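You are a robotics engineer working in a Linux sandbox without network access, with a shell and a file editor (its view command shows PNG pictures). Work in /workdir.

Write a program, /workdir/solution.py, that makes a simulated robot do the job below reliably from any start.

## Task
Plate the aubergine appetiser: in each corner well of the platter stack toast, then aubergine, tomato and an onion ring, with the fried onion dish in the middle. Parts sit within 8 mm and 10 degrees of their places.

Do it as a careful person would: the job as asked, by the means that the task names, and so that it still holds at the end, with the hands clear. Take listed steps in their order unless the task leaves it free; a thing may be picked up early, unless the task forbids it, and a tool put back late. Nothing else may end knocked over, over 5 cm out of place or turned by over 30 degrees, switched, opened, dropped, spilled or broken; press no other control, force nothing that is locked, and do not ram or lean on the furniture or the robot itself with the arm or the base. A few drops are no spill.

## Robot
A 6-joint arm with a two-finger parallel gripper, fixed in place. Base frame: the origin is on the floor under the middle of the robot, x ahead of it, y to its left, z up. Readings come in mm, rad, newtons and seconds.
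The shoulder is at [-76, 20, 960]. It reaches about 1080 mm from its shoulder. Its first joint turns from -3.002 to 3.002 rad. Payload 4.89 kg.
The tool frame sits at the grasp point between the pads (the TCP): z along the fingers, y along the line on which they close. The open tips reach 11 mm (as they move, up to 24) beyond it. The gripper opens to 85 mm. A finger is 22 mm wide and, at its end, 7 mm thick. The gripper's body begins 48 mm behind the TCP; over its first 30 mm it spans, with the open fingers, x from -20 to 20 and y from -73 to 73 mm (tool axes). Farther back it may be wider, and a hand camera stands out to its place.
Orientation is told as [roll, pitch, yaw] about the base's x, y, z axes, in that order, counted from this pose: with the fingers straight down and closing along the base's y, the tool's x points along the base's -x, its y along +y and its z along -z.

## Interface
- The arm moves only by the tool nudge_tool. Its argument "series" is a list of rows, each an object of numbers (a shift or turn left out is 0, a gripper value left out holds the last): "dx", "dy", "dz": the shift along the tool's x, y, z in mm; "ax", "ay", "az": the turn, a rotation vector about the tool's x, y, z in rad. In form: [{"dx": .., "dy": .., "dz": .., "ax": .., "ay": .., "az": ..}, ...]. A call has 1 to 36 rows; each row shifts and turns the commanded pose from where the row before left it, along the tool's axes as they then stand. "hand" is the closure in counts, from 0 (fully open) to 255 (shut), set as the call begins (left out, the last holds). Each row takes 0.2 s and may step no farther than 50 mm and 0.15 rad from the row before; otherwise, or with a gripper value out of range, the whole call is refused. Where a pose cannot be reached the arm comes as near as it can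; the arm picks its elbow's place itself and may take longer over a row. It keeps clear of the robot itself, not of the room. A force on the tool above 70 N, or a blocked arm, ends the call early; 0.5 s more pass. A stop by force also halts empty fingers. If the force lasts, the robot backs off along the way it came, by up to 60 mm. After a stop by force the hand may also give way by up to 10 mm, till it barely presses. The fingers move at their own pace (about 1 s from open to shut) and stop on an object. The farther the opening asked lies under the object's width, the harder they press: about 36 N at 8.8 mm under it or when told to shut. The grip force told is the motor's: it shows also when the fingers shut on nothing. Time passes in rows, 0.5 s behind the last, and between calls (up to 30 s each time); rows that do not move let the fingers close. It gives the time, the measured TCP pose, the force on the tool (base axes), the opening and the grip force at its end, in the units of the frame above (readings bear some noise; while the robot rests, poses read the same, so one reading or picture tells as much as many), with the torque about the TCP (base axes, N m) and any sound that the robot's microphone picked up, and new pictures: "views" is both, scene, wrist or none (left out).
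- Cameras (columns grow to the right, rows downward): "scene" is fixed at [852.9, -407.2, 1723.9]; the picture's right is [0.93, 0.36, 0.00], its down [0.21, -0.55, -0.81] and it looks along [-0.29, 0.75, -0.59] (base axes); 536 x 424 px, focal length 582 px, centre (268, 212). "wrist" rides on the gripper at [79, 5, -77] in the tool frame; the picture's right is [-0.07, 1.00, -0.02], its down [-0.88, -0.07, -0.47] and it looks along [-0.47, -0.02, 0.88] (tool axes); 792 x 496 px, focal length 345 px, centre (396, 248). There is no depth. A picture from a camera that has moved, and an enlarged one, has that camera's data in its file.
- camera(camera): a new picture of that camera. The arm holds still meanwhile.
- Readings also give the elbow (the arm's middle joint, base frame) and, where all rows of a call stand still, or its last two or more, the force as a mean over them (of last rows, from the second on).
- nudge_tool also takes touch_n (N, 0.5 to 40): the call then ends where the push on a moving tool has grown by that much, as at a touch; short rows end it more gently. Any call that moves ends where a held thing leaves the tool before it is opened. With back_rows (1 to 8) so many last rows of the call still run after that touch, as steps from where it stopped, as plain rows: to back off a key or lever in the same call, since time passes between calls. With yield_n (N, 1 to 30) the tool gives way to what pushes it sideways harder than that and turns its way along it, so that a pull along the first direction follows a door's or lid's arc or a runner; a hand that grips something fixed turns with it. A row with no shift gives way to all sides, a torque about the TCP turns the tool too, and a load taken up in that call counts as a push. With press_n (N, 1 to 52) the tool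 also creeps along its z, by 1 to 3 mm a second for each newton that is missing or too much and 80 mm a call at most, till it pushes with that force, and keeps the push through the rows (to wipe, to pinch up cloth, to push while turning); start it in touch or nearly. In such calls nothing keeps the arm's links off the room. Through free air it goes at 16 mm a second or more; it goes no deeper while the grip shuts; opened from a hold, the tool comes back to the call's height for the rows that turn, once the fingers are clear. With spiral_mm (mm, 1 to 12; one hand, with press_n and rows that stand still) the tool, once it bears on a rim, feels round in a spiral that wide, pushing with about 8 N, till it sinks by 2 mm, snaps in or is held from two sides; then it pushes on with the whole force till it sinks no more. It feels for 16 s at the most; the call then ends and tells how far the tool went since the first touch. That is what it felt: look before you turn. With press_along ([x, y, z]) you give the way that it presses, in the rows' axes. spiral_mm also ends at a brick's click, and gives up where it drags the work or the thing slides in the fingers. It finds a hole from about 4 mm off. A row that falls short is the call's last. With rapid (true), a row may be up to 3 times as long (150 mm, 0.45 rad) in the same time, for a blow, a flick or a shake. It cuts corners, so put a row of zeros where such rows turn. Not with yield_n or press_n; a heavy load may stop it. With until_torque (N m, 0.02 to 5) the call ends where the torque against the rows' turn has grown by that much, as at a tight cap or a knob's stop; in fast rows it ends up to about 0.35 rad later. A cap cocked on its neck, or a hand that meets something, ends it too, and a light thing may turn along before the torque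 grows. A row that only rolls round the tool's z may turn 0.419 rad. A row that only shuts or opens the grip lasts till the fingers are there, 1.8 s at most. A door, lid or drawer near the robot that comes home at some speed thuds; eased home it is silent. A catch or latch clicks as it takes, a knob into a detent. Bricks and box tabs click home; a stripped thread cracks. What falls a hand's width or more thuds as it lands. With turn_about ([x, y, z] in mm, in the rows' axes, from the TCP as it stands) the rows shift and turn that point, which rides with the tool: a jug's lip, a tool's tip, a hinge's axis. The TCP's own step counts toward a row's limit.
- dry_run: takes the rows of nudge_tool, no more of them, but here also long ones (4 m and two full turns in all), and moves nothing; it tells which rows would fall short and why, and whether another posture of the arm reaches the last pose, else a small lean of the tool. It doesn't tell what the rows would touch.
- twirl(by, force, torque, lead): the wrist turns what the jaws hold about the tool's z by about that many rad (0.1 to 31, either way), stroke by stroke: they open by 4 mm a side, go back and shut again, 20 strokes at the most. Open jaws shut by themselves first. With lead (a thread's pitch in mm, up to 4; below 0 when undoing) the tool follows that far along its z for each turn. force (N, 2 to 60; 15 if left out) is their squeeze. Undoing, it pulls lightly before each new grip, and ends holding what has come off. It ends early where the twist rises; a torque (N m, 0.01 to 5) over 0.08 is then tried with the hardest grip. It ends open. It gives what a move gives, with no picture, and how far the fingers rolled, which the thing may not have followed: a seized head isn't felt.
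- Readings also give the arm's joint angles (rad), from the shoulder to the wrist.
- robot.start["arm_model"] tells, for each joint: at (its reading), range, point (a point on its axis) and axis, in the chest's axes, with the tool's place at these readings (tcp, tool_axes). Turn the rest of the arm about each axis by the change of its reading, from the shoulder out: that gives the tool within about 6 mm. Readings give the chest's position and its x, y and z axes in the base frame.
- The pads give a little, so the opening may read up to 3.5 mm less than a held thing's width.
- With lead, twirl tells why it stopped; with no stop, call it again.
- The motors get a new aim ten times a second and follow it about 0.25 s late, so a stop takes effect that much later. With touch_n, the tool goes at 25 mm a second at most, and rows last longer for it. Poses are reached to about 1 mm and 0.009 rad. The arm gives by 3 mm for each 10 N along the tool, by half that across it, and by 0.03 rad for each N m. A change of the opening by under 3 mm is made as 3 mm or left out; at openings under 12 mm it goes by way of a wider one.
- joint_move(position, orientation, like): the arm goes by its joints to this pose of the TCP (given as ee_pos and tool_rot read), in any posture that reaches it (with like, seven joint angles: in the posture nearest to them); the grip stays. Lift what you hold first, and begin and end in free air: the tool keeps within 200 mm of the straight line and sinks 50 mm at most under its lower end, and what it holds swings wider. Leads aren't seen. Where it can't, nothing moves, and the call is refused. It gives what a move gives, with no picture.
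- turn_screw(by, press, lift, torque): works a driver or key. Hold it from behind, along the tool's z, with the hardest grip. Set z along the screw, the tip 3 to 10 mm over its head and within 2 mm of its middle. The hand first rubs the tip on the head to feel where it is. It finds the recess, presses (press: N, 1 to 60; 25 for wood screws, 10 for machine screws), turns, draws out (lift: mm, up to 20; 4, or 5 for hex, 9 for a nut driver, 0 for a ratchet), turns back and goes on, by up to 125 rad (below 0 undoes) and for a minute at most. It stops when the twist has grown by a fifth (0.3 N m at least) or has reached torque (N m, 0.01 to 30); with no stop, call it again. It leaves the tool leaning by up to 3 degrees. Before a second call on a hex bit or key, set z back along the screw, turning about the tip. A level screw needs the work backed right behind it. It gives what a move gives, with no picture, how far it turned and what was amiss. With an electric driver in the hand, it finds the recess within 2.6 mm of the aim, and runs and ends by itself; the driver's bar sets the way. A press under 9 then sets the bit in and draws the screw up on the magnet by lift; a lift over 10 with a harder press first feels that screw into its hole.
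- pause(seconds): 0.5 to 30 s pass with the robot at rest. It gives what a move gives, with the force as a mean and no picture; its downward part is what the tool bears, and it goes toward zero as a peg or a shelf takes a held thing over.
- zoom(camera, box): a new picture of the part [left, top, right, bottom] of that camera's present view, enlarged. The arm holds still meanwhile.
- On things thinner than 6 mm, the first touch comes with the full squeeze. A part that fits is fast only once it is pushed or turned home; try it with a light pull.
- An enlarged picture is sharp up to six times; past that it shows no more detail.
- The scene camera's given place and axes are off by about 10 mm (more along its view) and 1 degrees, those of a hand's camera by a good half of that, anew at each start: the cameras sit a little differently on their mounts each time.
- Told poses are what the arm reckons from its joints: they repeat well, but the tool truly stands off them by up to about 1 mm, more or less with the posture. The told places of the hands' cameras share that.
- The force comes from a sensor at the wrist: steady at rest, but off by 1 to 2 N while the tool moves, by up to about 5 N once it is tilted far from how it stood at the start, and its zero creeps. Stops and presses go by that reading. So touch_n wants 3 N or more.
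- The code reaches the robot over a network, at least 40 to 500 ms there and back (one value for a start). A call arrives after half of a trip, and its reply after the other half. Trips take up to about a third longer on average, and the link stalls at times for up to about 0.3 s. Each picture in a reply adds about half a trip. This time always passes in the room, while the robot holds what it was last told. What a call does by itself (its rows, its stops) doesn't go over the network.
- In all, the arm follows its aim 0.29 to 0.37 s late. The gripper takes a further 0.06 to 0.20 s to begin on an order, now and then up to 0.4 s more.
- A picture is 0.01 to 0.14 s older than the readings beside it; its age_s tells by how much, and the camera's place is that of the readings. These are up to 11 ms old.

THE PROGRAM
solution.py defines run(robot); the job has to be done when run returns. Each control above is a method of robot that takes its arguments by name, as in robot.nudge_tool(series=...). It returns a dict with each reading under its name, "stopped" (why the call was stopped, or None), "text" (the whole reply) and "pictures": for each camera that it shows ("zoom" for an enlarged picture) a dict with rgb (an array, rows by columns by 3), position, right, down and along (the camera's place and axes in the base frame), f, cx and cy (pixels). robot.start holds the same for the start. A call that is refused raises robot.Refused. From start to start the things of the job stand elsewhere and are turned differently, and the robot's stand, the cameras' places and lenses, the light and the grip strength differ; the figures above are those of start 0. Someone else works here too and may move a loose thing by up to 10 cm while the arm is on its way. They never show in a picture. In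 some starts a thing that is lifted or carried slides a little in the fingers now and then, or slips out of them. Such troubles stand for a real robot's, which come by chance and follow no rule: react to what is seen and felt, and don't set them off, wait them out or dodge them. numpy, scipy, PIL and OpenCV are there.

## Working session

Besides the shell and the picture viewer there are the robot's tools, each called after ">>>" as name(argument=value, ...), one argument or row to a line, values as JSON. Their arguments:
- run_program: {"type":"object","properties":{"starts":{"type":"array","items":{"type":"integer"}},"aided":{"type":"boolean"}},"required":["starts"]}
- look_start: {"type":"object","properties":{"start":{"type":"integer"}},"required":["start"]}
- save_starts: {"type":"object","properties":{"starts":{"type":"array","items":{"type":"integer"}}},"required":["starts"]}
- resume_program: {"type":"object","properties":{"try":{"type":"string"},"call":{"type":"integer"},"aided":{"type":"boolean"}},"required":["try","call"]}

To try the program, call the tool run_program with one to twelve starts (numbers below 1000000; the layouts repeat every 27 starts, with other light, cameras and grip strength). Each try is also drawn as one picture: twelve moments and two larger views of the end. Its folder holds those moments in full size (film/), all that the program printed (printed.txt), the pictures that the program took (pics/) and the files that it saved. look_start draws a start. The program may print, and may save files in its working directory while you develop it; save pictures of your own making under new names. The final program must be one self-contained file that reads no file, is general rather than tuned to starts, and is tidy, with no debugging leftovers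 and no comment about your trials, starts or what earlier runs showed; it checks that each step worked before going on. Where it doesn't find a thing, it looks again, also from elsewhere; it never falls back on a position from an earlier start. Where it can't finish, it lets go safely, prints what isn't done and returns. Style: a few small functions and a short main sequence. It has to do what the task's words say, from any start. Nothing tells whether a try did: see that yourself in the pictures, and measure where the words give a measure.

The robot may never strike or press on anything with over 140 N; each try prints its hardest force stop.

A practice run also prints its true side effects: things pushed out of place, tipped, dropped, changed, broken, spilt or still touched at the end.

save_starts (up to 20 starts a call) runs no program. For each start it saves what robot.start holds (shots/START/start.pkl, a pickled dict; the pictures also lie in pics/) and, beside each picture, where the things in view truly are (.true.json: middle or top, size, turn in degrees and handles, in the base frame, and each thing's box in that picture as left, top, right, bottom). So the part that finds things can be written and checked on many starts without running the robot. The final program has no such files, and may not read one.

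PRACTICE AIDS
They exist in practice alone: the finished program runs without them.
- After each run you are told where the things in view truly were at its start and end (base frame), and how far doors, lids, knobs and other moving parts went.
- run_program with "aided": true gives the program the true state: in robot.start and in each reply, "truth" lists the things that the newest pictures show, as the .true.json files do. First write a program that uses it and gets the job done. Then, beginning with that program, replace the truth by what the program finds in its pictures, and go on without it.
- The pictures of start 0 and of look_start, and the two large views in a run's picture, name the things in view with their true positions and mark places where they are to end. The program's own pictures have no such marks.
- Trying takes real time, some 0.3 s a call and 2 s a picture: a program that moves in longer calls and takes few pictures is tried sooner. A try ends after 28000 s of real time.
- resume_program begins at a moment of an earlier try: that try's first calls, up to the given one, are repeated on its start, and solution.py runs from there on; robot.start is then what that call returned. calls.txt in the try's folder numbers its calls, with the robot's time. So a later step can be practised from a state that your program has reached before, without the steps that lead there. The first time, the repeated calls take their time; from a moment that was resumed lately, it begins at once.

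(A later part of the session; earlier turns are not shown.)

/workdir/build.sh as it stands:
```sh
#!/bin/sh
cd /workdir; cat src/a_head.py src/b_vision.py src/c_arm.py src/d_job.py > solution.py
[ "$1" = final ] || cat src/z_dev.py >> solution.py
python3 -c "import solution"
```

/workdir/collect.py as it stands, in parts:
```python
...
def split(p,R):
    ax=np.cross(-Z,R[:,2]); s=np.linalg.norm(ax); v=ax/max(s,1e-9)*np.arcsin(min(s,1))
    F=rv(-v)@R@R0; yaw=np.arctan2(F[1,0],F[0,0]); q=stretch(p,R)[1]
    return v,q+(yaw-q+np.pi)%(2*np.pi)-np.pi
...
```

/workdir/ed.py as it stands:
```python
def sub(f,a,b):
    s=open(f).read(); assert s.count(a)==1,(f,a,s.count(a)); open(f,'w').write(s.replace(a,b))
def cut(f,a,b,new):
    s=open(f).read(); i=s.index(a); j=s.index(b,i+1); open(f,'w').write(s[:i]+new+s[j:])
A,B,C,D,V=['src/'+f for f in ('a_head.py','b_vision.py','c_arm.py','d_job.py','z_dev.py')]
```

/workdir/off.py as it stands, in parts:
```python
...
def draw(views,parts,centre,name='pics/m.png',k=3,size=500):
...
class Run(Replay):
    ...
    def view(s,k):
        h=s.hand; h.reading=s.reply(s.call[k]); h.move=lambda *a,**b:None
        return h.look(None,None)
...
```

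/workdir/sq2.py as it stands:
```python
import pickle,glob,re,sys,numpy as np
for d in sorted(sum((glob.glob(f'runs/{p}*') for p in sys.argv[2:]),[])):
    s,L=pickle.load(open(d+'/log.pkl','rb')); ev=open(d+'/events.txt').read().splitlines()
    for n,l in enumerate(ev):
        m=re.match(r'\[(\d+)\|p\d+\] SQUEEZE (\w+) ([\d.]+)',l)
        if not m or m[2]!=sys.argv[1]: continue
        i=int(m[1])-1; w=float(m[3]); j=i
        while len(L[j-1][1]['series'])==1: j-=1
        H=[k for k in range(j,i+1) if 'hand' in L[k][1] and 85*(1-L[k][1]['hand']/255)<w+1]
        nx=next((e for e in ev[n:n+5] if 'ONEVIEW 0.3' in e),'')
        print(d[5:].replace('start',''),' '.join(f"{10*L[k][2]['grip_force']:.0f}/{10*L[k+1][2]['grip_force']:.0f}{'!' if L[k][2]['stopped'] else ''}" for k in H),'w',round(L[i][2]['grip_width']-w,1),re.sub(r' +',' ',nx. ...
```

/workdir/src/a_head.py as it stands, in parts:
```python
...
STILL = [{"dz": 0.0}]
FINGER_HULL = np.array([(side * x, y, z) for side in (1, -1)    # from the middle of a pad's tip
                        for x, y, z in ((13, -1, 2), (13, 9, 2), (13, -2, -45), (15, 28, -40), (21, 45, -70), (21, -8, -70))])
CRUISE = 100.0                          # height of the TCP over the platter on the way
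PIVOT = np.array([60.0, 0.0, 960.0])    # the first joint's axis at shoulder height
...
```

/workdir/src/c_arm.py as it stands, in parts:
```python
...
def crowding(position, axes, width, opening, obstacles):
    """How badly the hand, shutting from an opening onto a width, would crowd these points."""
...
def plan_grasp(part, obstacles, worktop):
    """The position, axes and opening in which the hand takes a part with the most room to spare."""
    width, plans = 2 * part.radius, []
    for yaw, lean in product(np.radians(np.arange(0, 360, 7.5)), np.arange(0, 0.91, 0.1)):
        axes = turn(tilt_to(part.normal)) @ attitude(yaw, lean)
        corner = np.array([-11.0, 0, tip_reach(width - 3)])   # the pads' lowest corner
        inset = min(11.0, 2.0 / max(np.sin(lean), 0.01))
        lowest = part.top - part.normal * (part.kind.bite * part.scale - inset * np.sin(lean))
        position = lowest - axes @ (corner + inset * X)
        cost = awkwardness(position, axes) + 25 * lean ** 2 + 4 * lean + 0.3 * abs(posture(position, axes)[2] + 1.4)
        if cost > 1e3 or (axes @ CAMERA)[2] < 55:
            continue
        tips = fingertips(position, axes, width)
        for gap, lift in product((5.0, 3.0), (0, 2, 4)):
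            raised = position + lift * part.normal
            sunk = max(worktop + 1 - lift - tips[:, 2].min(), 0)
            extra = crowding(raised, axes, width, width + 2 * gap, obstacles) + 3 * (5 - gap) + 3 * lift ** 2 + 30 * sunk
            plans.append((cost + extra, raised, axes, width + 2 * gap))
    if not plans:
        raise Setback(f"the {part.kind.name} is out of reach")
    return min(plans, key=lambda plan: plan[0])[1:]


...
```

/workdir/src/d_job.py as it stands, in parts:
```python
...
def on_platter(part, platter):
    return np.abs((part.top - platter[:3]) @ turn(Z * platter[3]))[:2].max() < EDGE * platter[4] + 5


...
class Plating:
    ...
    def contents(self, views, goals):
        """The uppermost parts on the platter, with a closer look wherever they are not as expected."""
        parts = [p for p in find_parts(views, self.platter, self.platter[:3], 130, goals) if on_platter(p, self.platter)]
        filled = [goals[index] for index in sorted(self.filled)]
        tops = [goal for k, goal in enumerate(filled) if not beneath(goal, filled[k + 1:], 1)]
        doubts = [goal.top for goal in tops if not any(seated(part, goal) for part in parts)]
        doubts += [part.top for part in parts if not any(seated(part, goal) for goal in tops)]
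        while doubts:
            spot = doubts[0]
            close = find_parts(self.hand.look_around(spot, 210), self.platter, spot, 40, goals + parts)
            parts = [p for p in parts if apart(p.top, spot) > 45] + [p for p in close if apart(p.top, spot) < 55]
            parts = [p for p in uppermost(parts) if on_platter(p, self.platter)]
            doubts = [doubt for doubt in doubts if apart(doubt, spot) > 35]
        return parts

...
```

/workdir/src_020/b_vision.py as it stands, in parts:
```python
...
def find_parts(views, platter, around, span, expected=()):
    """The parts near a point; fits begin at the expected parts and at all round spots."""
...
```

```bash
cd /workdir && cat > t20.py <<'E'
exec(open('off.py').read())
out=[]
for n,ks in (('018_start9',(76,83)),('018_start25',(154,161))):
    R=Run(n)
    for k in ks:
        v=R.view(k); out.append(draw([v],[],R.hand.position-34*Z,None,k=1.4,size=400))
cv2.imwrite('pics/m.png',np.hstack(out)[...,::-1])
E
python3 t20.py; grep -A14 "\[412|p153\] MEASURE" runs/018_start25/events.txt | cut -c1-150
```

```text
[412|p153] MEASURE onion [746.8 194.1 874.8] t1 s0.98 shift [-0.4 -0.7 -0.8] 954
[412|p153] GRASP lean 0.0 gap 5.0 post [621.7   0.1  -1.4] bite 7.5 crowd 0.1
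[414|p154] ONEVIEW 1.0 [-0.2  0.2 -0.1] [ 0.1 -0.1 -0. ] 0.94 F 0.1
[416|p154] STOPPED stopped in row 8: the force on the tool changed by as much as was asked; the commanded pos [-0.1, -0.3, 1.2]
[417|p154] STOPPED stopped in row 3: the force on the tool changed by as much as was asked; the commanded pos [-0.1, 0.1, 1.6]
[417|p154] FEEL [0.3 0.4 3.7] [-0.1, 0.1, 1.6] 0.1
[417|p154] PRINT Trying again: a finger met something beside the onion ring
[423|p157] INSPECT [557.2 607.1] 15 strays [] oni:0.7/-0.3/1/1.00 oni:0.2/-0.2/1/0.99 tom:0.4/-0.5/2/0.95 oni:0.8/-0.8/2/0.89
[426|p160] MEASURE onion [746.9 194.4 874.9] t1 s0.98 shift [0.1 0.2 0.2] 1123
[426|p160] GRASP lean 0.0 gap 5.0 post [621.8   0.1   0.6] bite 7.5 crowd 2.5
[428|p161] ONEVIEW 1.0 [ 0.1 -0.  -0. ] [ 0.2 -0.5  0. ] 1.0 F 0.1
[430|p161] FEEL [ 0.2 -0.1 -0.3] [0.2, -0.6, 0.7] 0.1
[459|p161] SQUEEZE onion 38.5 35.5 1.1 [0.1, -0.4, 0.6]
[463|p162] ONEVIEW 0.3 [-0.1  0.  -1. ] [-3.6 -1.1  0.1] 0.31 F 1.1
[463|p162] CONFIRM False [-0.3 -0.5]
```

View /workdir/pics/m.png

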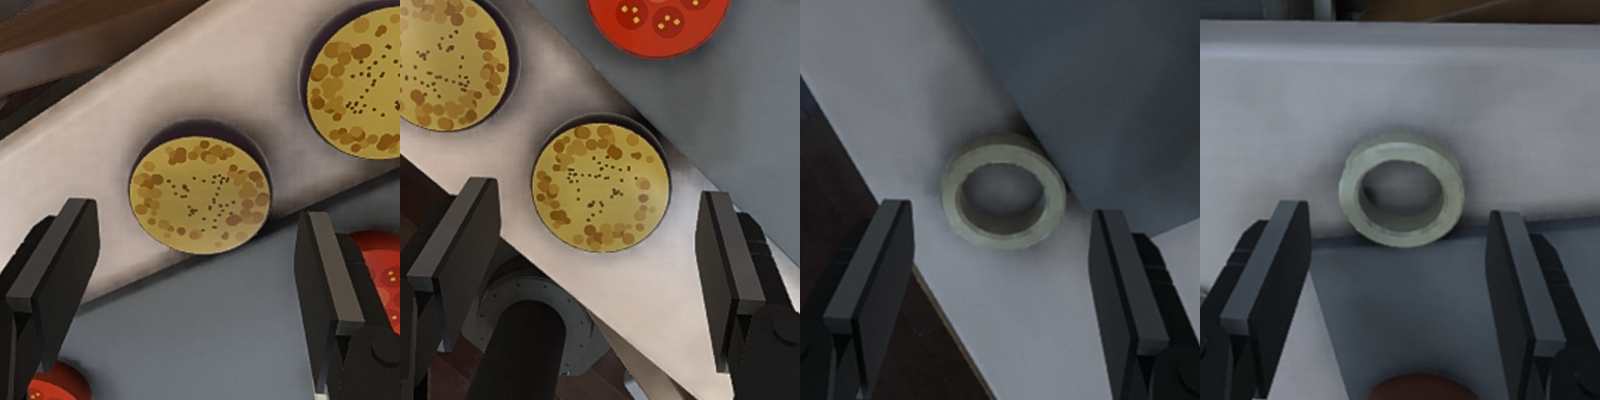

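```bash
cd /workdir && cat > e.py <<'E'
exec(open('ed.py').read())
cut(A,"FINGER_HULL =","CRUISE =","""FINGER_HALF = np.array([(13, -1, 2), (13, 9, 2), (13, -2, -45), (15, 28, -40), (21, 45, -70), (21, -8, -70)])
FINGER_HULL = np.vstack([FINGER_HALF, FINGER_HALF * [-1, 1, 1]])   # from the middle of a pad's tip
""")
sub(C,"""            extra = crowding(raised, axes, width, width + 2 * gap, obstacles) + 3 * (5 - gap) + 3 * lift ** 2 + 30 * sunk
            plans.append((cost + extra, raised, axes, width + 2 * gap))
""","""            crowded = crowding(raised, axes, width, width + 2 * gap, obstacles)
            plans.append((cost + crowded + 3 * (5 - gap) + 3 * lift ** 2 + 30 * sunk, raised, axes, width + 2 * gap))
""")
sub(D,"""        parts = [p for p in find_parts(views, self.platter, self.platter[:3], 130, goals) if on_platter(p, self.platter)]
""","""        parts = find_parts(views, self.platter, self.platter[:3], 130, goals)
        parts = [part for part in parts if on_platter(part, self.platter)]
""")
E
python3 e.py && ./build.sh
```

```text
(no output)
```

>>> run_program(
  starts=[28,29,30,31,32,33,34,37,38,39,40,41],
)

```text
start 28: the program ran to its end; ended at 1057 s after 461 calls; force stops 0; side effects: none; picture: runs/021_start28/film.png
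truly, at the start (base frame, mm): square platter middle [366.0, 710.0, 870.0], turned -33.0 degrees; toast round middle [0.0, 937.0, 878.0], turned -150.0 degrees; toast round middle [753.0, 530.0, 878.0], turned -93.0 degrees; toast round middle [155.0, 790.0, 878.0], turned 139.0 degrees; toast round middle [249.0, 873.0, 878.0], turned -68.0 degrees; aubergine slice middle [-39.0, 871.0, 877.0], turned 96.0 degrees; aubergine slice middle [96.0, 905.0, 877.0], turned -32.0 degrees; aubergine slice middle [175.0, 876.0, 877.0], turned 2.0 degrees; aubergine slice middle [498.0, 593.0, 877.0], turned -85.0 degrees; tomato slice middle [221.0, 756.0, 876.0], turned 64.0 degrees; tomato slice middle [587.0, 622.0, 876.0], turned -111.0 degrees; tomato slice middle [686.0, 538.0, 876.0], turned 133.0 degrees; tomato slice middle [41.0, 826.0, 876.0], turned 29.0 degrees; onion ring middle [513.0, 673.0, 876.0], turned -8.0 degrees; onion ring middle [652.0, 456.0, 876.0], turned -152.0 degrees; onion ring middle [440.0, 545.0, 876.0], turned -25.0 degrees
truly, at the end (base frame, mm): square platter middle [366.0, 710.0, 870.0], turned -33.0 degrees; toast round middle [451.0, 728.0, 878.0], turned -116.0 degrees; toast round middle [385.0, 624.0, 878.0], turned -93.0 degrees; toast round middle [280.0, 694.0, 878.0], turned -164.0 degrees; toast round middle [348.0, 796.0, 878.0], turned -106.0 degrees; aubergine slice middle [453.0, 731.0, 891.0], turned 96.0 degrees; aubergine slice middle [384.0, 624.0, 891.0], turned -21.0 degrees; aubergine slice middle [281.0, 692.0, 891.0], turned 14.0 degrees; aubergine slice middle [348.0, 795.0, 891.0], turned -73.0 degrees; tomato slice middle [348.0, 796.0, 903.0], turned 110.0 degrees; tomato slice middle [280.0, 692.0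, 903.0], turned -88.0 degrees; tomato slice middle [453.0, 727.0, 903.0], turned 157.0 degrees; tomato slice middle [385.0, 624.0, 903.0], turned 29.0 degrees; onion ring middle [348.0, 795.0, 913.0], turned -7.0 degrees; onion ring middle [452.0, 729.0, 913.0], turned -130.0 degrees; onion ring middle [280.0, 692.0, 913.0], turned -26.0 degrees
Trying again: the tomato has moved or is hidden
The appetiser is plated.

start 29: the program ran to its end; ended at 1102 s after 461 calls; force stops 0; side effects: none; picture: runs/021_start29/film.png
truly, at the start (base frame, mm): square platter middle [484.0, 542.0, 873.0], turned -53.0 degrees; toast round middle [245.0, 932.0, 881.0], turned 34.0 degrees; toast round middle [287.0, 811.0, 882.0], turned -173.0 degrees; toast round middle [343.0, 761.0, 882.0], turned 55.0 degrees; toast round middle [381.0, 672.0, 882.0], turned -30.0 degrees; aubergine slice middle [157.0, 840.0, 881.0], turned 96.0 degrees; aubergine slice middle [595.0, 360.0, 881.0], turned 125.0 degrees; aubergine slice middle [212.0, 741.0, 881.0], turned -18.0 degrees; aubergine slice middle [312.0, 604.0, 881.0], turned 21.0 degrees; tomato slice middle [643.0, 458.0, 880.0], turned 140.0 degrees; tomato slice middle [758.0, 291.0, 880.0], turned -90.0 degrees; tomato slice middle [265.0, 676.0, 880.0], turned -14.0 degrees; tomato slice middle [692.0, 356.0, 880.0], turned -41.0 degrees; onion ring middle [527.0, 394.0, 879.0], turned 52.0 degrees; onion ring middle [573.0, 319.0, 879.0], turned -27.0 degrees; onion ring middle [611.0, 303.0, 879.0], turned -131.0 degrees
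truly, at the end (base frame, mm): square platter middle [484.0, 542.0, 873.0], turned -53.0 degrees; toast round middle [569.0, 531.0, 881.0], turned 102.0 degrees; toast round middle [474.0, 458.0, 881.0], turned -173.0 degrees; toast round middle [401.0, 554.0, 881.0], turned 67.0 degrees; toast round middle [496.0, 625.0, 881.0], turned -8.0 degrees; aubergine slice middle [568.0, 531.0, 894.0], turned 95.0 degrees; aubergine slice middle [400.0, 553.0, 894.0], turned 125.0 degrees; aubergine slice middle [473.0, 458.0, 894.0], turned -18.0 degrees; aubergine slice middle [496.0, 626.0, 894.0], turned 32.0 degrees; tomato slice middle [496.0, 626.0, 905.0], turned 140.0 degrees; tomato slice middle [568.0, 531.0, 905.0], turned -80.0 degrees; tomato slice middle [401.0, 554.0, 905.0], turned -2.0 degrees; tomato slice middle [472.0, 458.0, 905.0], turned -29.0 degrees; onion ring middle [494.0, 626.0, 914.0], turned 54.0 degrees; onion ring middle [400.0, 554.0, 914.0], turned -15.0 degrees; onion ring middle [474.0, 458.0, 914.0], turned -110.0 degrees
The appetiser is plated.

start 30: the program ran to its end; ended at 1070 s after 448 calls; force stops 0; side effects: none; picture: runs/021_start30/film.png
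truly, at the start (base frame, mm): square platter middle [358.0, 743.0, 875.0], turned -30.0 degrees; toast round middle [16.0, 981.0, 883.0], turned -169.0 degrees; toast round middle [131.0, 936.0, 883.0], turned 92.0 degrees; toast round middle [626.0, 646.0, 883.0], turned 110.0 degrees; toast round middle [-12.0, 888.0, 883.0], turned 145.0 degrees; aubergine slice middle [245.0, 868.0, 882.0], turned 95.0 degrees; aubergine slice middle [54.0, 826.0, 882.0], turned -96.0 degrees; aubergine slice middle [212.0, 792.0, 882.0], turned 109.0 degrees; aubergine slice middle [179.0, 875.0, 882.0], turned 61.0 degrees; tomato slice middle [493.0, 636.0, 881.0], turned -179.0 degrees; tomato slice middle [558.0, 632.0, 881.0], turned 14.0 degrees; tomato slice middle [106.0, 801.0, 881.0], turned 128.0 degrees; tomato slice middle [442.0, 579.0, 878.0], turned -101.0 degrees; onion ring middle [650.0, 461.0, 872.0], turned -22.0 degrees; onion ring middle [778.0, 584.0, 880.0], turned 122.0 degrees; onion ring middle [570.0, 522.0, 880.0], turned -163.0 degrees
truly, at the end (base frame, mm): square platter middle [358.0, 743.0, 875.0], turned -30.0 degrees; toast round middle [446.0, 766.0, 883.0], turned -134.0 degrees; toast round middle [270.0, 719.0, 883.0], turned 160.0 degrees; toast round middle [335.0, 830.0, 883.0], turned 155.0 degrees; toast round middle [382.0, 654.0, 883.0], turned 146.0 degrees; aubergine slice middle [270.0, 719.0, 897.0], turned 106.0 degrees; aubergine slice middle [446.0, 767.0, 897.0], turned -96.0 degrees; aubergine slice middle [333.0, 831.0, 897.0], turned 121.0 degrees; aubergine slice middle [381.0, 655.0, 897.0], turned 73.0 degrees; tomato slice middle [334.0, 832.0, 909.0], turned -157.0 degrees; tomato slice middle [381.0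, 654.0, 909.0], turned 26.0 degrees; tomato slice middle [446.0, 766.0, 909.0], turned 127.0 degrees; tomato slice middle [269.0, 719.0, 909.0], turned -90.0 degrees; onion ring middle [381.0, 655.0, 919.0], turned -22.0 degrees; onion ring middle [445.0, 767.0, 919.0], turned -157.0 degrees; onion ring middle [332.0, 832.0, 919.0], turned -139.0 degrees
The appetiser is plated.

start 31: the program ran to its end; ended at 1063 s after 481 calls; force stops 0; side effects: none; picture: runs/021_start31/film.png
truly, at the start (base frame, mm): square platter middle [489.0, 579.0, 865.0], turned -58.0 degrees; toast round middle [258.0, 951.0, 873.0], turned 108.0 degrees; toast round middle [299.0, 748.0, 873.0], turned -68.0 degrees; toast round middle [268.0, 693.0, 871.0], turned 13.0 degrees; toast round middle [331.0, 681.0, 873.0], turned -110.0 degrees; aubergine slice middle [549.0, 368.0, 872.0], turned -44.0 degrees; aubergine slice middle [786.0, 280.0, 872.0], turned -38.0 degrees; aubergine slice middle [320.0, 864.0, 872.0], turned 61.0 degrees; aubergine slice middle [395.0, 761.0, 872.0], turned 157.0 degrees; tomato slice middle [631.0, 459.0, 871.0], turned 137.0 degrees; tomato slice middle [728.0, 350.0, 871.0], turned 173.0 degrees; tomato slice middle [247.0, 805.0, 871.0], turned -128.0 degrees; tomato slice middle [634.0, 403.0, 871.0], turned -71.0 degrees; onion ring middle [540.0, 426.0, 871.0], turned 79.0 degrees; onion ring middle [194.0, 896.0, 871.0], turned -146.0 degrees; onion ring middle [631.0, 336.0, 871.0], turned -43.0 degrees
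truly, at the end (base frame, mm): square platter middle [489.0, 579.0, 865.0], turned -58.0 degrees; toast round middle [565.0, 561.0, 873.0], turned 143.0 degrees; toast round middle [471.0, 501.0, 873.0], turned -68.0 degrees; toast round middle [411.0, 596.0, 873.0], turned 162.0 degrees; toast round middle [505.0, 657.0, 873.0], turned 28.0 degrees; aubergine slice middle [412.0, 596.0, 885.0], turned -10.0 degrees; aubergine slice middle [566.0, 560.0, 885.0], turned -14.0 degrees; aubergine slice middle [470.0, 502.0, 885.0], turned 72.0 degrees; aubergine slice middle [507.0, 656.0, 885.0], turned 169.0 degrees; tomato slice middle [509.0, 657.0, 895.0], turned 137.0 degrees; tomato slice middle [471.0, 502.0, 895.0], turned 173.0 degrees; tomato slice middle [566.0, 562.0, 895.0], turned -105.0 degrees; tomato slice middle [412.0, 596.0, 895.0], turned -49.0 degrees; onion ring middle [507.0, 656.0, 904.0], turned 91.0 degrees; onion ring middle [565.0, 560.0, 904.0], turned -135.0 degrees; onion ring middle [412.0, 597.0, 904.0], turned -10.0 degrees
The appetiser is plated.

start 32: the program ran to its end; ended at 1031 s after 440 calls; force stops 0; side effects: none; picture: runs/021_start32/film.png
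truly, at the start (base frame, mm): square platter middle [624.0, 516.0, 867.0], turned -63.0 degrees; toast round middle [409.0, 883.0, 875.0], turned 66.0 degrees; toast round middle [451.0, 829.0, 875.0], turned -72.0 degrees; toast round middle [488.0, 718.0, 875.0], turned -119.0 degrees; toast round middle [555.0, 705.0, 875.0], turned 33.0 degrees; aubergine slice middle [346.0, 806.0, 874.0], turned -40.0 degrees; aubergine slice middle [852.0, 131.0, 874.0], turned 36.0 degrees; aubergine slice middle [453.0, 668.0, 874.0], turned -61.0 degrees; aubergine slice middle [693.0, 345.0, 874.0], turned -174.0 degrees; tomato slice middle [514.0, 656.0, 873.0], turned -146.0 degrees; tomato slice middle [755.0, 307.0, 873.0], turned 100.0 degrees; tomato slice middle [785.0, 242.0, 873.0], turned 4.0 degrees; tomato slice middle [430.0, 737.0, 873.0], turned -161.0 degrees; onion ring middle [625.0, 287.0, 873.0], turned -177.0 degrees; onion ring middle [676.0, 268.0, 873.0], turned 173.0 degrees; onion ring middle [706.0, 215.0, 873.0], turned 136.0 degrees
truly, at the end (base frame, mm): square platter middle [624.0, 516.0, 867.0], turned -63.0 degrees; toast round middle [702.0, 490.0, 875.0], turned 112.0 degrees; toast round middle [599.0, 437.0, 875.0], turned -60.0 degrees; toast round middle [546.0, 541.0, 875.0], turned -158.0 degrees; toast round middle [650.0, 594.0, 875.0], turned 17.0 degrees; aubergine slice middle [598.0, 438.0, 887.0], turned -39.0 degrees; aubergine slice middle [702.0, 489.0, 887.0], turned 71.0 degrees; aubergine slice middle [545.0, 541.0, 887.0], turned -50.0 degrees; aubergine slice middle [649.0, 594.0, 887.0], turned -163.0 degrees; tomato slice middle [650.0, 593.0, 898.0], turned -134.0 degrees; tomato slice middle [546.0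, 541.0, 898.0], turned 123.0 degrees; tomato slice middle [703.0, 490.0, 898.0], turned 26.0 degrees; tomato slice middle [600.0, 437.0, 898.0], turned -162.0 degrees; onion ring middle [649.0, 594.0, 907.0], turned -165.0 degrees; onion ring middle [545.0, 541.0, 907.0], turned -176.0 degrees; onion ring middle [598.0, 438.0, 907.0], turned 147.0 degrees
The appetiser is plated.

start 33: the program ran to its end; ended at 1161 s after 493 calls; force stops 0; side effects: none; picture: runs/021_start33/film.png
truly, at the start (base frame, mm): square platter middle [563.0, 429.0, 874.0], turned -55.0 degrees; toast round middle [518.0, 600.0, 882.0], turned 99.0 degrees; toast round middle [340.0, 737.0, 882.0], turned -146.0 degrees; toast round middle [448.0, 673.0, 882.0], turned 34.0 degrees; toast round middle [406.0, 546.0, 882.0], turned 44.0 degrees; aubergine slice middle [252.0, 714.0, 879.0], turned -41.0 degrees; aubergine slice middle [307.0, 637.0, 881.0], turned -146.0 degrees; aubergine slice middle [391.0, 626.0, 881.0], turned 31.0 degrees; aubergine slice middle [750.0, 295.0, 881.0], turned -1.0 degrees; tomato slice middle [685.0, 309.0, 880.0], turned 48.0 degrees; tomato slice middle [357.0, 846.0, 880.0], turned 50.0 degrees; tomato slice middle [765.0, 193.0, 880.0], turned 145.0 degrees; tomato slice middle [679.0, 98.0, 880.0], turned -17.0 degrees; onion ring middle [694.0, 192.0, 880.0], turned 80.0 degrees; onion ring middle [746.0, 41.0, 880.0], turned 82.0 degrees; onion ring middle [597.0, 220.0, 877.0], turned 58.0 degrees
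truly, at the end (base frame, mm): square platter middle [563.0, 429.0, 874.0], turned -55.0 degrees; toast round middle [579.0, 515.0, 882.0], turned 99.0 degrees; toast round middle [649.0, 413.0, 882.0], turned -174.0 degrees; toast round middle [547.0, 343.0, 882.0], turned 34.0 degrees; toast round middle [478.0, 444.0, 882.0], turned 67.0 degrees; aubergine slice middle [649.0, 414.0, 895.0], turned -102.0 degrees; aubergine slice middle [547.0, 344.0, 895.0], turned 164.0 degrees; aubergine slice middle [478.0, 445.0, 895.0], turned 42.0 degrees; aubergine slice middle [580.0, 515.0, 895.0], turned -1.0 degrees; tomato slice middle [579.0, 514.0, 906.0], turned 70.0 degrees; tomato slice middle [649.0, 413.0, 906.0], turned 96.0 degrees; tomato slice middle [478.0, 444.0, 906.0], turned 168.0 degrees; tomato slice middle [548.0, 343.0, 906.0], turned -17.0 degrees; onion ring middle [477.0, 445.0, 916.0], turned 91.0 degrees; onion ring middle [649.0, 413.0, 916.0], turned 83.0 degrees; onion ring middle [579.0, 514.0, 916.0], turned 149.0 degrees
The appetiser is plated.

start 34: the program ran to its end; ended at 1293 s after 494 calls; force stops 0; side effects: none; picture: runs/021_start34/film.png
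truly, at the start (base frame, mm): square platter middle [682.0, 508.0, 858.0], turned -56.0 degrees; toast round middle [492.0, 905.0, 866.0], turned -78.0 degrees; toast round middle [560.0, 814.0, 866.0], turned 70.0 degrees; toast round middle [592.0, 724.0, 866.0], turned -102.0 degrees; toast round middle [644.0, 657.0, 866.0], turned -129.0 degrees; aubergine slice middle [791.0, 333.0, 865.0], turned -112.0 degrees; aubergine slice middle [407.0, 743.0, 862.0], turned 154.0 degrees; aubergine slice middle [496.0, 688.0, 865.0], turned 152.0 degrees; aubergine slice middle [536.0, 635.0, 865.0], turned -12.0 degrees; tomato slice middle [689.0, 348.0, 864.0], turned 127.0 degrees; tomato slice middle [399.0, 851.0, 864.0], turned 3.0 degrees; tomato slice middle [883.0, 268.0, 864.0], turned -136.0 degrees; tomato slice middle [878.0, 141.0, 864.0], turned 113.0 degrees; onion ring middle [716.0, 275.0, 861.0], turned -93.0 degrees; onion ring middle [789.0, 420.0, 864.0], turned 32.0 degrees; onion ring middle [783.0, 222.0, 864.0], turned -100.0 degrees
truly, at the end (base frame, mm): square platter middle [682.0, 508.0, 858.0], turned -56.0 degrees; toast round middle [765.0, 492.0, 866.0], turned -54.0 degrees; toast round middle [665.0, 426.0, 866.0], turned 105.0 degrees; toast round middle [599.0, 525.0, 866.0], turned 20.0 degrees; toast round middle [700.0, 591.0, 866.0], turned -106.0 degrees; aubergine slice middle [601.0, 525.0, 879.0], turned -89.0 degrees; aubergine slice middle [766.0, 493.0, 879.0], turned 154.0 degrees; aubergine slice middle [665.0, 426.0, 879.0], turned 152.0 degrees; aubergine slice middle [700.0, 591.0, 879.0], turned 0.0 degrees; tomato slice middle [699.0, 592.0, 890.0], turned -175.0 degrees; tomato slice middle [765.0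, 491.0, 890.0], turned 15.0 degrees; tomato slice middle [600.0, 525.0, 890.0], turned -124.0 degrees; tomato slice middle [665.0, 425.0, 890.0], turned 113.0 degrees; onion ring middle [600.0, 525.0, 899.0], turned -82.0 degrees; onion ring middle [700.0, 591.0, 899.0], turned 32.0 degrees; onion ring middle [665.0, 426.0, 899.0], turned -89.0 degrees
Trying again: the toast has moved or is hidden
The appetiser is plated.

start 37: the program ran to its end; ended at 1133 s after 481 calls; force stops 0; side effects: none; picture: runs/021_start37/film.png
truly, at the start (base frame, mm): square platter middle [539.0, 537.0, 860.0], turned -47.0 degrees; toast round middle [318.0, 905.0, 867.0], turned -77.0 degrees; toast round middle [348.0, 837.0, 867.0], turned 171.0 degrees; toast round middle [421.0, 758.0, 867.0], turned -45.0 degrees; toast round middle [453.0, 697.0, 867.0], turned -68.0 degrees; aubergine slice middle [214.0, 823.0, 859.0], turned -141.0 degrees; aubergine slice middle [281.0, 757.0, 863.0], turned -160.0 degrees; aubergine slice middle [342.0, 732.0, 866.0], turned 24.0 degrees; aubergine slice middle [389.0, 669.0, 866.0], turned 168.0 degrees; tomato slice middle [563.0, 356.0, 858.0], turned 26.0 degrees; tomato slice middle [720.0, 403.0, 865.0], turned -30.0 degrees; tomato slice middle [777.0, 323.0, 865.0], turned 93.0 degrees; tomato slice middle [809.0, 238.0, 865.0], turned -117.0 degrees; onion ring middle [601.0, 306.0, 857.0], turned 111.0 degrees; onion ring middle [734.0, 350.0, 865.0], turned -40.0 degrees; onion ring middle [631.0, 400.0, 865.0], turned 18.0 degrees
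truly, at the end (base frame, mm): square platter middle [539.0, 537.0, 860.0], turned -47.0 degrees; toast round middle [620.0, 534.0, 867.0], turned -66.0 degrees; toast round middle [536.0, 456.0, 867.0], turned -178.0 degrees; toast round middle [459.0, 540.0, 867.0], turned -33.0 degrees; toast round middle [542.0, 616.0, 867.0], turned -68.0 degrees; aubergine slice middle [620.0, 535.0, 879.0], turned -141.0 degrees; aubergine slice middle [536.0, 456.0, 879.0], turned -160.0 degrees; aubergine slice middle [457.0, 540.0, 879.0], turned 35.0 degrees; aubergine slice middle [541.0, 618.0, 879.0], turned 179.0 degrees; tomato slice middle [542.0, 617.0, 890.0], turned 25.0 degrees; tomato slice middle [459.0, 539.0, 890.0], turned -18.0 degrees; tomato slice middle [536.0, 456.0, 890.0], turned 105.0 degrees; tomato slice middle [620.0, 533.0, 890.0], turned -105.0 degrees; onion ring middle [458.0, 540.0, 899.0], turned 111.0 degrees; onion ring middle [536.0, 457.0, 899.0], turned -29.0 degrees; onion ring middle [541.0, 617.0, 899.0], turned 74.0 degrees
The appetiser is plated.

start 38: the program ran to its end; ended at 1091 s after 470 calls; force stops 0; side effects: none; picture: runs/021_start38/film.png
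truly, at the start (base frame, mm): square platter middle [445.0, 604.0, 863.0], turned -40.0 degrees; toast round middle [136.0, 746.0, 870.0], turned 83.0 degrees; toast round middle [226.0, 828.0, 870.0], turned -20.0 degrees; toast round middle [291.0, 760.0, 870.0], turned 96.0 degrees; toast round middle [358.0, 729.0, 870.0], turned 93.0 degrees; aubergine slice middle [779.0, 352.0, 869.0], turned 174.0 degrees; aubergine slice middle [60.0, 778.0, 869.0], turned -126.0 degrees; aubergine slice middle [130.0, 868.0, 869.0], turned 17.0 degrees; aubergine slice middle [299.0, 646.0, 869.0], turned 47.0 degrees; tomato slice middle [592.0, 559.0, 868.0], turned 117.0 degrees; tomato slice middle [636.0, 508.0, 868.0], turned -148.0 degrees; tomato slice middle [711.0, 435.0, 868.0], turned 61.0 degrees; tomato slice middle [241.0, 705.0, 868.0], turned 160.0 degrees; onion ring middle [641.0, 354.0, 868.0], turned 179.0 degrees; onion ring middle [590.0, 447.0, 868.0], turned -104.0 degrees; onion ring middle [610.0, 400.0, 868.0], turned -172.0 degrees
truly, at the end (base frame, mm): square platter middle [445.0, 604.0, 863.0], turned -40.0 degrees; toast round middle [525.0, 611.0, 870.0], turned 32.0 degrees; toast round middle [450.0, 523.0, 870.0], turned -18.0 degrees; toast round middle [363.0, 596.0, 870.0], turned 105.0 degrees; toast round middle [438.0, 686.0, 870.0], turned 128.0 degrees; aubergine slice middle [452.0, 522.0, 883.0], turned -163.0 degrees; aubergine slice middle [527.0, 612.0, 883.0], turned -125.0 degrees; aubergine slice middle [363.0, 597.0, 883.0], turned 28.0 degrees; aubergine slice middle [438.0, 685.0, 883.0], turned 58.0 degrees; tomato slice middle [437.0, 686.0, 893.0], turned 117.0 degrees; tomato slice middle [363.0,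 598.0, 893.0], turned -148.0 degrees; tomato slice middle [527.0, 612.0, 893.0], turned 119.0 degrees; tomato slice middle [451.0, 523.0, 893.0], turned 160.0 degrees; onion ring middle [526.0, 612.0, 902.0], turned -157.0 degrees; onion ring middle [364.0, 597.0, 902.0], turned -81.0 degrees; onion ring middle [451.0, 522.0, 902.0], turned -159.0 degrees
Trying again: stopped in row 5: the held thing left the tool; the commanded pose is now the measured one
The appetiser is plated.

start 39: the program ran to its end; ended at 1006 s after 437 calls; force stops 0; side effects: none; picture: runs/021_start39/film.png
truly, at the start (base frame, mm): square platter middle [607.0, 426.0, 864.0], turned -50.0 degrees; toast round middle [853.0, 103.0, 872.0], turned 41.0 degrees; toast round middle [481.0, 700.0, 872.0], turned 105.0 degrees; toast round middle [497.0, 634.0, 872.0], turned 133.0 degrees; toast round middle [541.0, 578.0, 872.0], turned 174.0 degrees; aubergine slice middle [322.0, 722.0, 871.0], turned 164.0 degrees; aubergine slice middle [400.0, 784.0, 871.0], turned 177.0 degrees; aubergine slice middle [419.0, 606.0, 871.0], turned 33.0 degrees; aubergine slice middle [486.0, 523.0, 871.0], turned -138.0 degrees; tomato slice middle [718.0, 300.0, 870.0], turned 99.0 degrees; tomato slice middle [746.0, 254.0, 870.0], turned -177.0 degrees; tomato slice middle [716.0, 117.0, 870.0], turned 163.0 degrees; tomato slice middle [380.0, 652.0, 870.0], turned -178.0 degrees; onion ring middle [812.0, 221.0, 870.0], turned -4.0 degrees; onion ring middle [690.0, 233.0, 870.0], turned 8.0 degrees; onion ring middle [713.0, 162.0, 870.0], turned -75.0 degrees
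truly, at the end (base frame, mm): square platter middle [607.0, 426.0, 864.0], turned -50.0 degrees; toast round middle [686.0, 419.0, 872.0], turned 2.0 degrees; toast round middle [600.0, 347.0, 872.0], turned 151.0 degrees; toast round middle [526.0, 433.0, 872.0], turned 145.0 degrees; toast round middle [614.0, 506.0, 872.0], turned 136.0 degrees; aubergine slice middle [600.0, 347.0, 884.0], turned 165.0 degrees; aubergine slice middle [685.0, 419.0, 884.0], turned 176.0 degrees; aubergine slice middle [528.0, 434.0, 884.0], turned 90.0 degrees; aubergine slice middle [614.0, 506.0, 884.0], turned -127.0 degrees; tomato slice middle [614.0, 506.0, 894.0], turned 169.0 degrees; tomato slice middle [527.0, 433.0, 894.0], turned -176.0 degrees; tomato slice middle [686.0, 420.0, 894.0], turned 163.0 degrees; tomato slice middle [600.0, 347.0, 894.0], turned -177.0 degrees; onion ring middle [599.0, 348.0, 903.0], turned 6.0 degrees; onion ring middle [613.0, 506.0, 903.0], turned 5.0 degrees; onion ring middle [527.0, 434.0, 903.0], turned -52.0 degrees
The appetiser is plated.

start 40: the program ran to its end; ended at 1028 s after 438 calls; force stops 0; side effects: none; picture: runs/021_start40/film.png
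truly, at the start (base frame, mm): square platter middle [495.0, 679.0, 876.0], turned -38.0 degrees; toast round middle [180.0, 951.0, 885.0], turned -57.0 degrees; toast round middle [241.0, 911.0, 885.0], turned -51.0 degrees; toast round middle [262.0, 762.0, 885.0], turned -45.0 degrees; toast round middle [100.0, 856.0, 885.0], turned -60.0 degrees; aubergine slice middle [805.0, 521.0, 884.0], turned -68.0 degrees; aubergine slice middle [646.0, 456.0, 884.0], turned -102.0 degrees; aubergine slice middle [234.0, 831.0, 884.0], turned -164.0 degrees; aubergine slice middle [307.0, 688.0, 881.0], turned 44.0 degrees; tomato slice middle [729.0, 456.0, 883.0], turned 132.0 degrees; tomato slice middle [398.0, 804.0, 883.0], turned -12.0 degrees; tomato slice middle [865.0, 424.0, 883.0], turned 125.0 degrees; tomato slice middle [682.0, 554.0, 883.0], turned 117.0 degrees; onion ring middle [602.0, 596.0, 882.0], turned -94.0 degrees; onion ring middle [620.0, 504.0, 882.0], turned 81.0 degrees; onion ring middle [195.0, 794.0, 882.0], turned -100.0 degrees
truly, at the end (base frame, mm): square platter middle [495.0, 679.0, 876.0], turned -38.0 degrees; toast round middle [504.0, 592.0, 884.0], turned -22.0 degrees; toast round middle [408.0, 669.0, 884.0], turned 7.0 degrees; toast round middle [486.0, 765.0, 884.0], turned 11.0 degrees; toast round middle [582.0, 690.0, 884.0], turned -60.0 degrees; aubergine slice middle [583.0, 689.0, 898.0], turned -11.0 degrees; aubergine slice middle [408.0, 669.0, 898.0], turned -79.0 degrees; aubergine slice middle [506.0, 592.0, 898.0], turned -163.0 degrees; aubergine slice middle [485.0, 766.0, 898.0], turned 44.0 degrees; tomato slice middle [505.0, 593.0, 909.0], turned 144.0 degrees; tomato slice middle [486.0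, 766.0, 909.0], turned -12.0 degrees; tomato slice middle [582.0, 689.0, 909.0], turned -178.0 degrees; tomato slice middle [408.0, 668.0, 909.0], turned 139.0 degrees; onion ring middle [485.0, 767.0, 919.0], turned -83.0 degrees; onion ring middle [408.0, 669.0, 919.0], turned 92.0 degrees; onion ring middle [581.0, 688.0, 919.0], turned -100.0 degrees
The appetiser is plated.

start 41: the program ran to its end; ended at 1065 s after 455 calls; force stops 0; side effects: none; picture: runs/021_start41/film.png
truly, at the start (base frame, mm): square platter middle [501.0, 596.0, 859.0], turned -50.0 degrees; toast round middle [239.0, 954.0, 867.0], turned -50.0 degrees; toast round middle [281.0, 876.0, 867.0], turned -100.0 degrees; toast round middle [378.0, 812.0, 867.0], turned 64.0 degrees; toast round middle [420.0, 756.0, 867.0], turned 177.0 degrees; aubergine slice middle [182.0, 858.0, 866.0], turned -143.0 degrees; aubergine slice middle [219.0, 806.0, 866.0], turned -103.0 degrees; aubergine slice middle [718.0, 263.0, 866.0], turned 19.0 degrees; aubergine slice middle [307.0, 679.0, 866.0], turned 169.0 degrees; tomato slice middle [641.0, 516.0, 865.0], turned 24.0 degrees; tomato slice middle [678.0, 468.0, 865.0], turned -136.0 degrees; tomato slice middle [741.0, 409.0, 865.0], turned -57.0 degrees; tomato slice middle [286.0, 759.0, 865.0], turned 97.0 degrees; onion ring middle [585.0, 452.0, 864.0], turned 140.0 degrees; onion ring middle [569.0, 403.0, 864.0], turned 130.0 degrees; onion ring middle [613.0, 346.0, 864.0], turned -19.0 degrees
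truly, at the end (base frame, mm): square platter middle [501.0, 596.0, 859.0], turned -50.0 degrees; toast round middle [588.0, 589.0, 867.0], turned -38.0 degrees; toast round middle [493.0, 509.0, 867.0], turned -77.0 degrees; toast round middle [413.0, 603.0, 867.0], turned -102.0 degrees; toast round middle [508.0, 683.0, 867.0], turned -137.0 degrees; aubergine slice middle [589.0, 589.0, 881.0], turned -143.0 degrees; aubergine slice middle [414.0, 605.0, 881.0], turned -102.0 degrees; aubergine slice middle [492.0, 509.0, 881.0], turned 41.0 degrees; aubergine slice middle [509.0, 683.0, 881.0], turned -179.0 degrees; tomato slice middle [508.0, 683.0, 892.0], turned 25.0 degrees; tomato slice middle [414.0, 604.0, 892.0], turned -135.0 degrees; tomato slice middle [586.0, 589.0, 892.0], turned -57.0 degrees; tomato slice middle [493.0, 510.0, 892.0], turned 97.0 degrees; onion ring middle [510.0, 683.0, 902.0], turned 140.0 degrees; onion ring middle [414.0, 604.0, 902.0], turned 154.0 degrees; onion ring middle [587.0, 588.0, 902.0], turned -8.0 degrees
The appetiser is plated.
```

```bash
cd /workdir && for d in runs/021*; do echo "$d $(grep INSPECT $d/events.txt | tail -1 | cut -d']' -f3-) | stops $(grep -c 'STOPPED.*row 1: the held' $d/events.txt) close $(grep -c CLOSE $d/events.txt) surveys $(grep SURVEY $d/events.txt | awk '{printf $3" "}')"; done; python3 sq2.py tomat 021 | awk '{o=""; for(i=2;$i!="w";i++) o=o" "$i; printf "%s;", o}'; echo; grep -h -B3 -A2 "PRINT Try" runs/021*/events.txt | cut -c1-130; python3 - <<'E'
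import glob,cv2,numpy as np,os
out=[]
for d in sorted(glob.glob('runs/021*')):
    F=sorted(glob.glob(d+'/pics/*wrist.png'),key=lambda f:int(os.path.basename(f).split('_')[0]))
    out.append(cv2.imread(F[-2])[90:410,216:576])
cv2.imwrite('pics/m.png',np.vstack([np.hstack(out[i:i+4]) for i in (0,4,8)]))
E
```

```text
runs/021_start28  17 strays [] oni:0.2/-0.5/1/1.00 oni:0.3/-1.2/1/1.00 oni:0.6/-1.3/0/0.99 fri:1.2/-0.0/3/0.94 oni:0.5/-1.0/1/0.86 | stops 1 close 0 surveys 17 
runs/021_start29  17 strays [] oni:0.7/-1.2/0/1.00 oni:0.9/-1.5/0/1.00 oni:0.8/-1.1/1/1.00 oni:0.9/-1.5/3/0.95 fri:0.4/-0.5/3/0.92 | stops 2 close 0 surveys 17 
runs/021_start30  17 strays [] oni:0.2/-0.5/0/1.00 oni:0.4/-0.8/1/0.99 oni:1.7/-0.7/1/0.98 fri:1.0/0.6/2/0.95 oni:0.3/-0.6/2/0.91 | stops 1 close 0 surveys 17 
runs/021_start31  17 strays [] oni:0.7/-0.5/1/1.00 oni:0.9/-0.1/1/1.00 oni:0.1/0.2/2/1.00 oni:0.5/-0.5/5/1.00 fri:0.7/1.5/3/0.97 | stops 5 close 0 surveys 17 
runs/021_start32  17 strays [] oni:0.5/-0.4/1/1.00 oni:0.2/-0.3/1/1.00 oni:0.3/0.1/2/1.00 oni:0.7/0.4/2/0.94 fri:1.2/1.5/2/0.90 | stops 0 close 0 surveys 17 
runs/021_start33  17 strays [] oni:0.6/-0.5/0/1.00 oni:0.3/-0.6/1/1.00 oni:0.4/-0.2/1/1.00 oni:0.5/-0.3/1/0.98 fri:0.6/0.9/2/0.98 | stops 0 close 0 surveys 17 
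runs/021_start34  17 strays [] oni:0.3/-0.7/0/1.00 oni:0.8/-0.4/0/1.00 oni:0.3/-0.7/0/1.00 oni:0.3/-0.2/1/1.00 fri:0.8/0.8/2/1.00 | stops 2 close 3 surveys 17 
runs/021_start37  17 strays [] oni:0.4/0.0/0/1.00 oni:0.4/-1.0/0/1.00 oni:0.5/-1.0/0/1.00 oni:0.8/-0.4/1/0.99 fri:0.9/0.7/3/0.91 | stops 0 close 3 surveys 17 
runs/021_start38  17 strays [] oni:0.6/-0.8/0/1.00 oni:0.2/-0.2/0/1.00 oni:0.9/-0.8/1/1.00 fri:0.3/0.5/2/0.95 oni:2.3/-1.1/1/0.93 | stops 0 close 4 surveys 17 
runs/021_start39  17 strays [] oni:0.9/-1.2/1/1.00 oni:0.8/-1.2/1/1.00 oni:1.0/-1.3/0/0.99 fri:0.6/0.0/3/0.93 oni:0.8/-2.7/6/0.91 | stops 1 close 0 surveys 17 
runs/021_start40  17 strays [] oni:1.5/-1.2/1/1.00 oni:1.1/-1.3/1/0.98 oni:0.7/-1.5/0/0.95 oni:1.2/-1.2/2/0.91 fri:0.3/-0.6/4/0.82 | stops 1 close 0 surveys 17 
runs/021_start41  17 strays [] oni:0.4/-1.0/0/1.00 oni:0.3/-0.6/2/1.00 oni:1.5/-1.3/1/0.94 oni:0.3/0.4/2/0.91 fri:0.5/0.2/3/0.89 | stops 0 close 0 surveys 17 
 8/7; 7/8; 5/11; 0/5 5/0 6/8; 10/0; 9/7; 7/7; 12/6; 11/10; 5/7; 6/10; 6/12; 6/3; 4/1 4/2; 2/2 4/9; 4/0 1/5; 7/2; 10/4; 6/6; 13/6; 9/5; 6/6; 1/3 5/8; 3/9; 3/1 9/7; 0/1 5/6; 1/0 10/3; 9/6; 6/4; 7/11; 7/8; 12/5; 5/11; 1/1 9/5; 7/6; 13/6; 13/9; 8/5; 7/9; 10/4; 1/5!; 15/10; 12/5; 9/4; 8/1; 11/9; 9/5; 8/5;
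[225|p97] MEASURE tomat [585.4 621.9 882.1] t0 s0.98 shift [-0.2 -0.3  0.4] 1959
[225|p97] GRASP lean 0.0 gap 5.0 post [725.2   0.7   0.3] bite 8.3 crowd 0.0
[227|p98] ONEVIEW 1.0 [ 0. -0.  0.] [-0.  0.  0.] 0.0 F 0.0
[227|p98] PRINT Trying again: the tomato has moved or is hidden
[234|p101] INSPECT [365.  710.2] 9 strays [] aub:2.7/-0.9/0/0.99 aub:0.8/-0.6/0/0.99 tom:0.4/-1.1/1/0.99 aub:0.5/-0.4/0/0.84
[240|p107] MEASURE tomat [503.3 614.7 882.3] t1 s0.99 shift [-82.   -7.3   0.1] 2824
--
[45|p31] MEASURE toast [592.1 724.1 873.2] t0 s1.00 shift [ 0.2 -0.2 -0.3] 2530
[45|p31] GRASP lean 0.1 gap 5.0 post [789.7   0.8  -2.1] bite 9.5 crowd 0.0
[47|p32] ONEVIEW 1.0 [-0.   0.1 -0. ] [-0.1  0.  -0. ] 0.04 F 0.1
[47|p32] PRINT Trying again: the toast has moved or is hidden
[54|p35] INSPECT [682.2 509. ] 1 strays [] toa:0.5/-0.4/0/1.00
[60|p41] MEASURE toast [561.8 725.2 873.6] t0 s1.00 shift [-30.2   1.1   0.4] 2979
--
[77|p41] ONEVIEW 0.3 [-0.   0.   0.4] [-0.9  0.3  0. ] 0.81 F 2.4
[77|p41] CONFIRM False None
[81|p43] STOPPED stopped in row 5: the held thing left the tool; the commanded pose is now the measured one [0.6, -0.2, -0.1]
[81|p43] PRINT Trying again: stopped in row 5: the held thing left the tool; the commanded pose is now the measured one
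[82|p44] ONEVIEW 0.3 [ 0.  -0.   0.1] [-1.7 -0.2  0.1] 0.12 F 0.0
[94|p50] CLOSE [450.7 523.  877.9] far ['toast [450.7 523.  877.9] t1 s0.99'] near ['toast [450.7 522.5 877.6] t0 s1.00']
```

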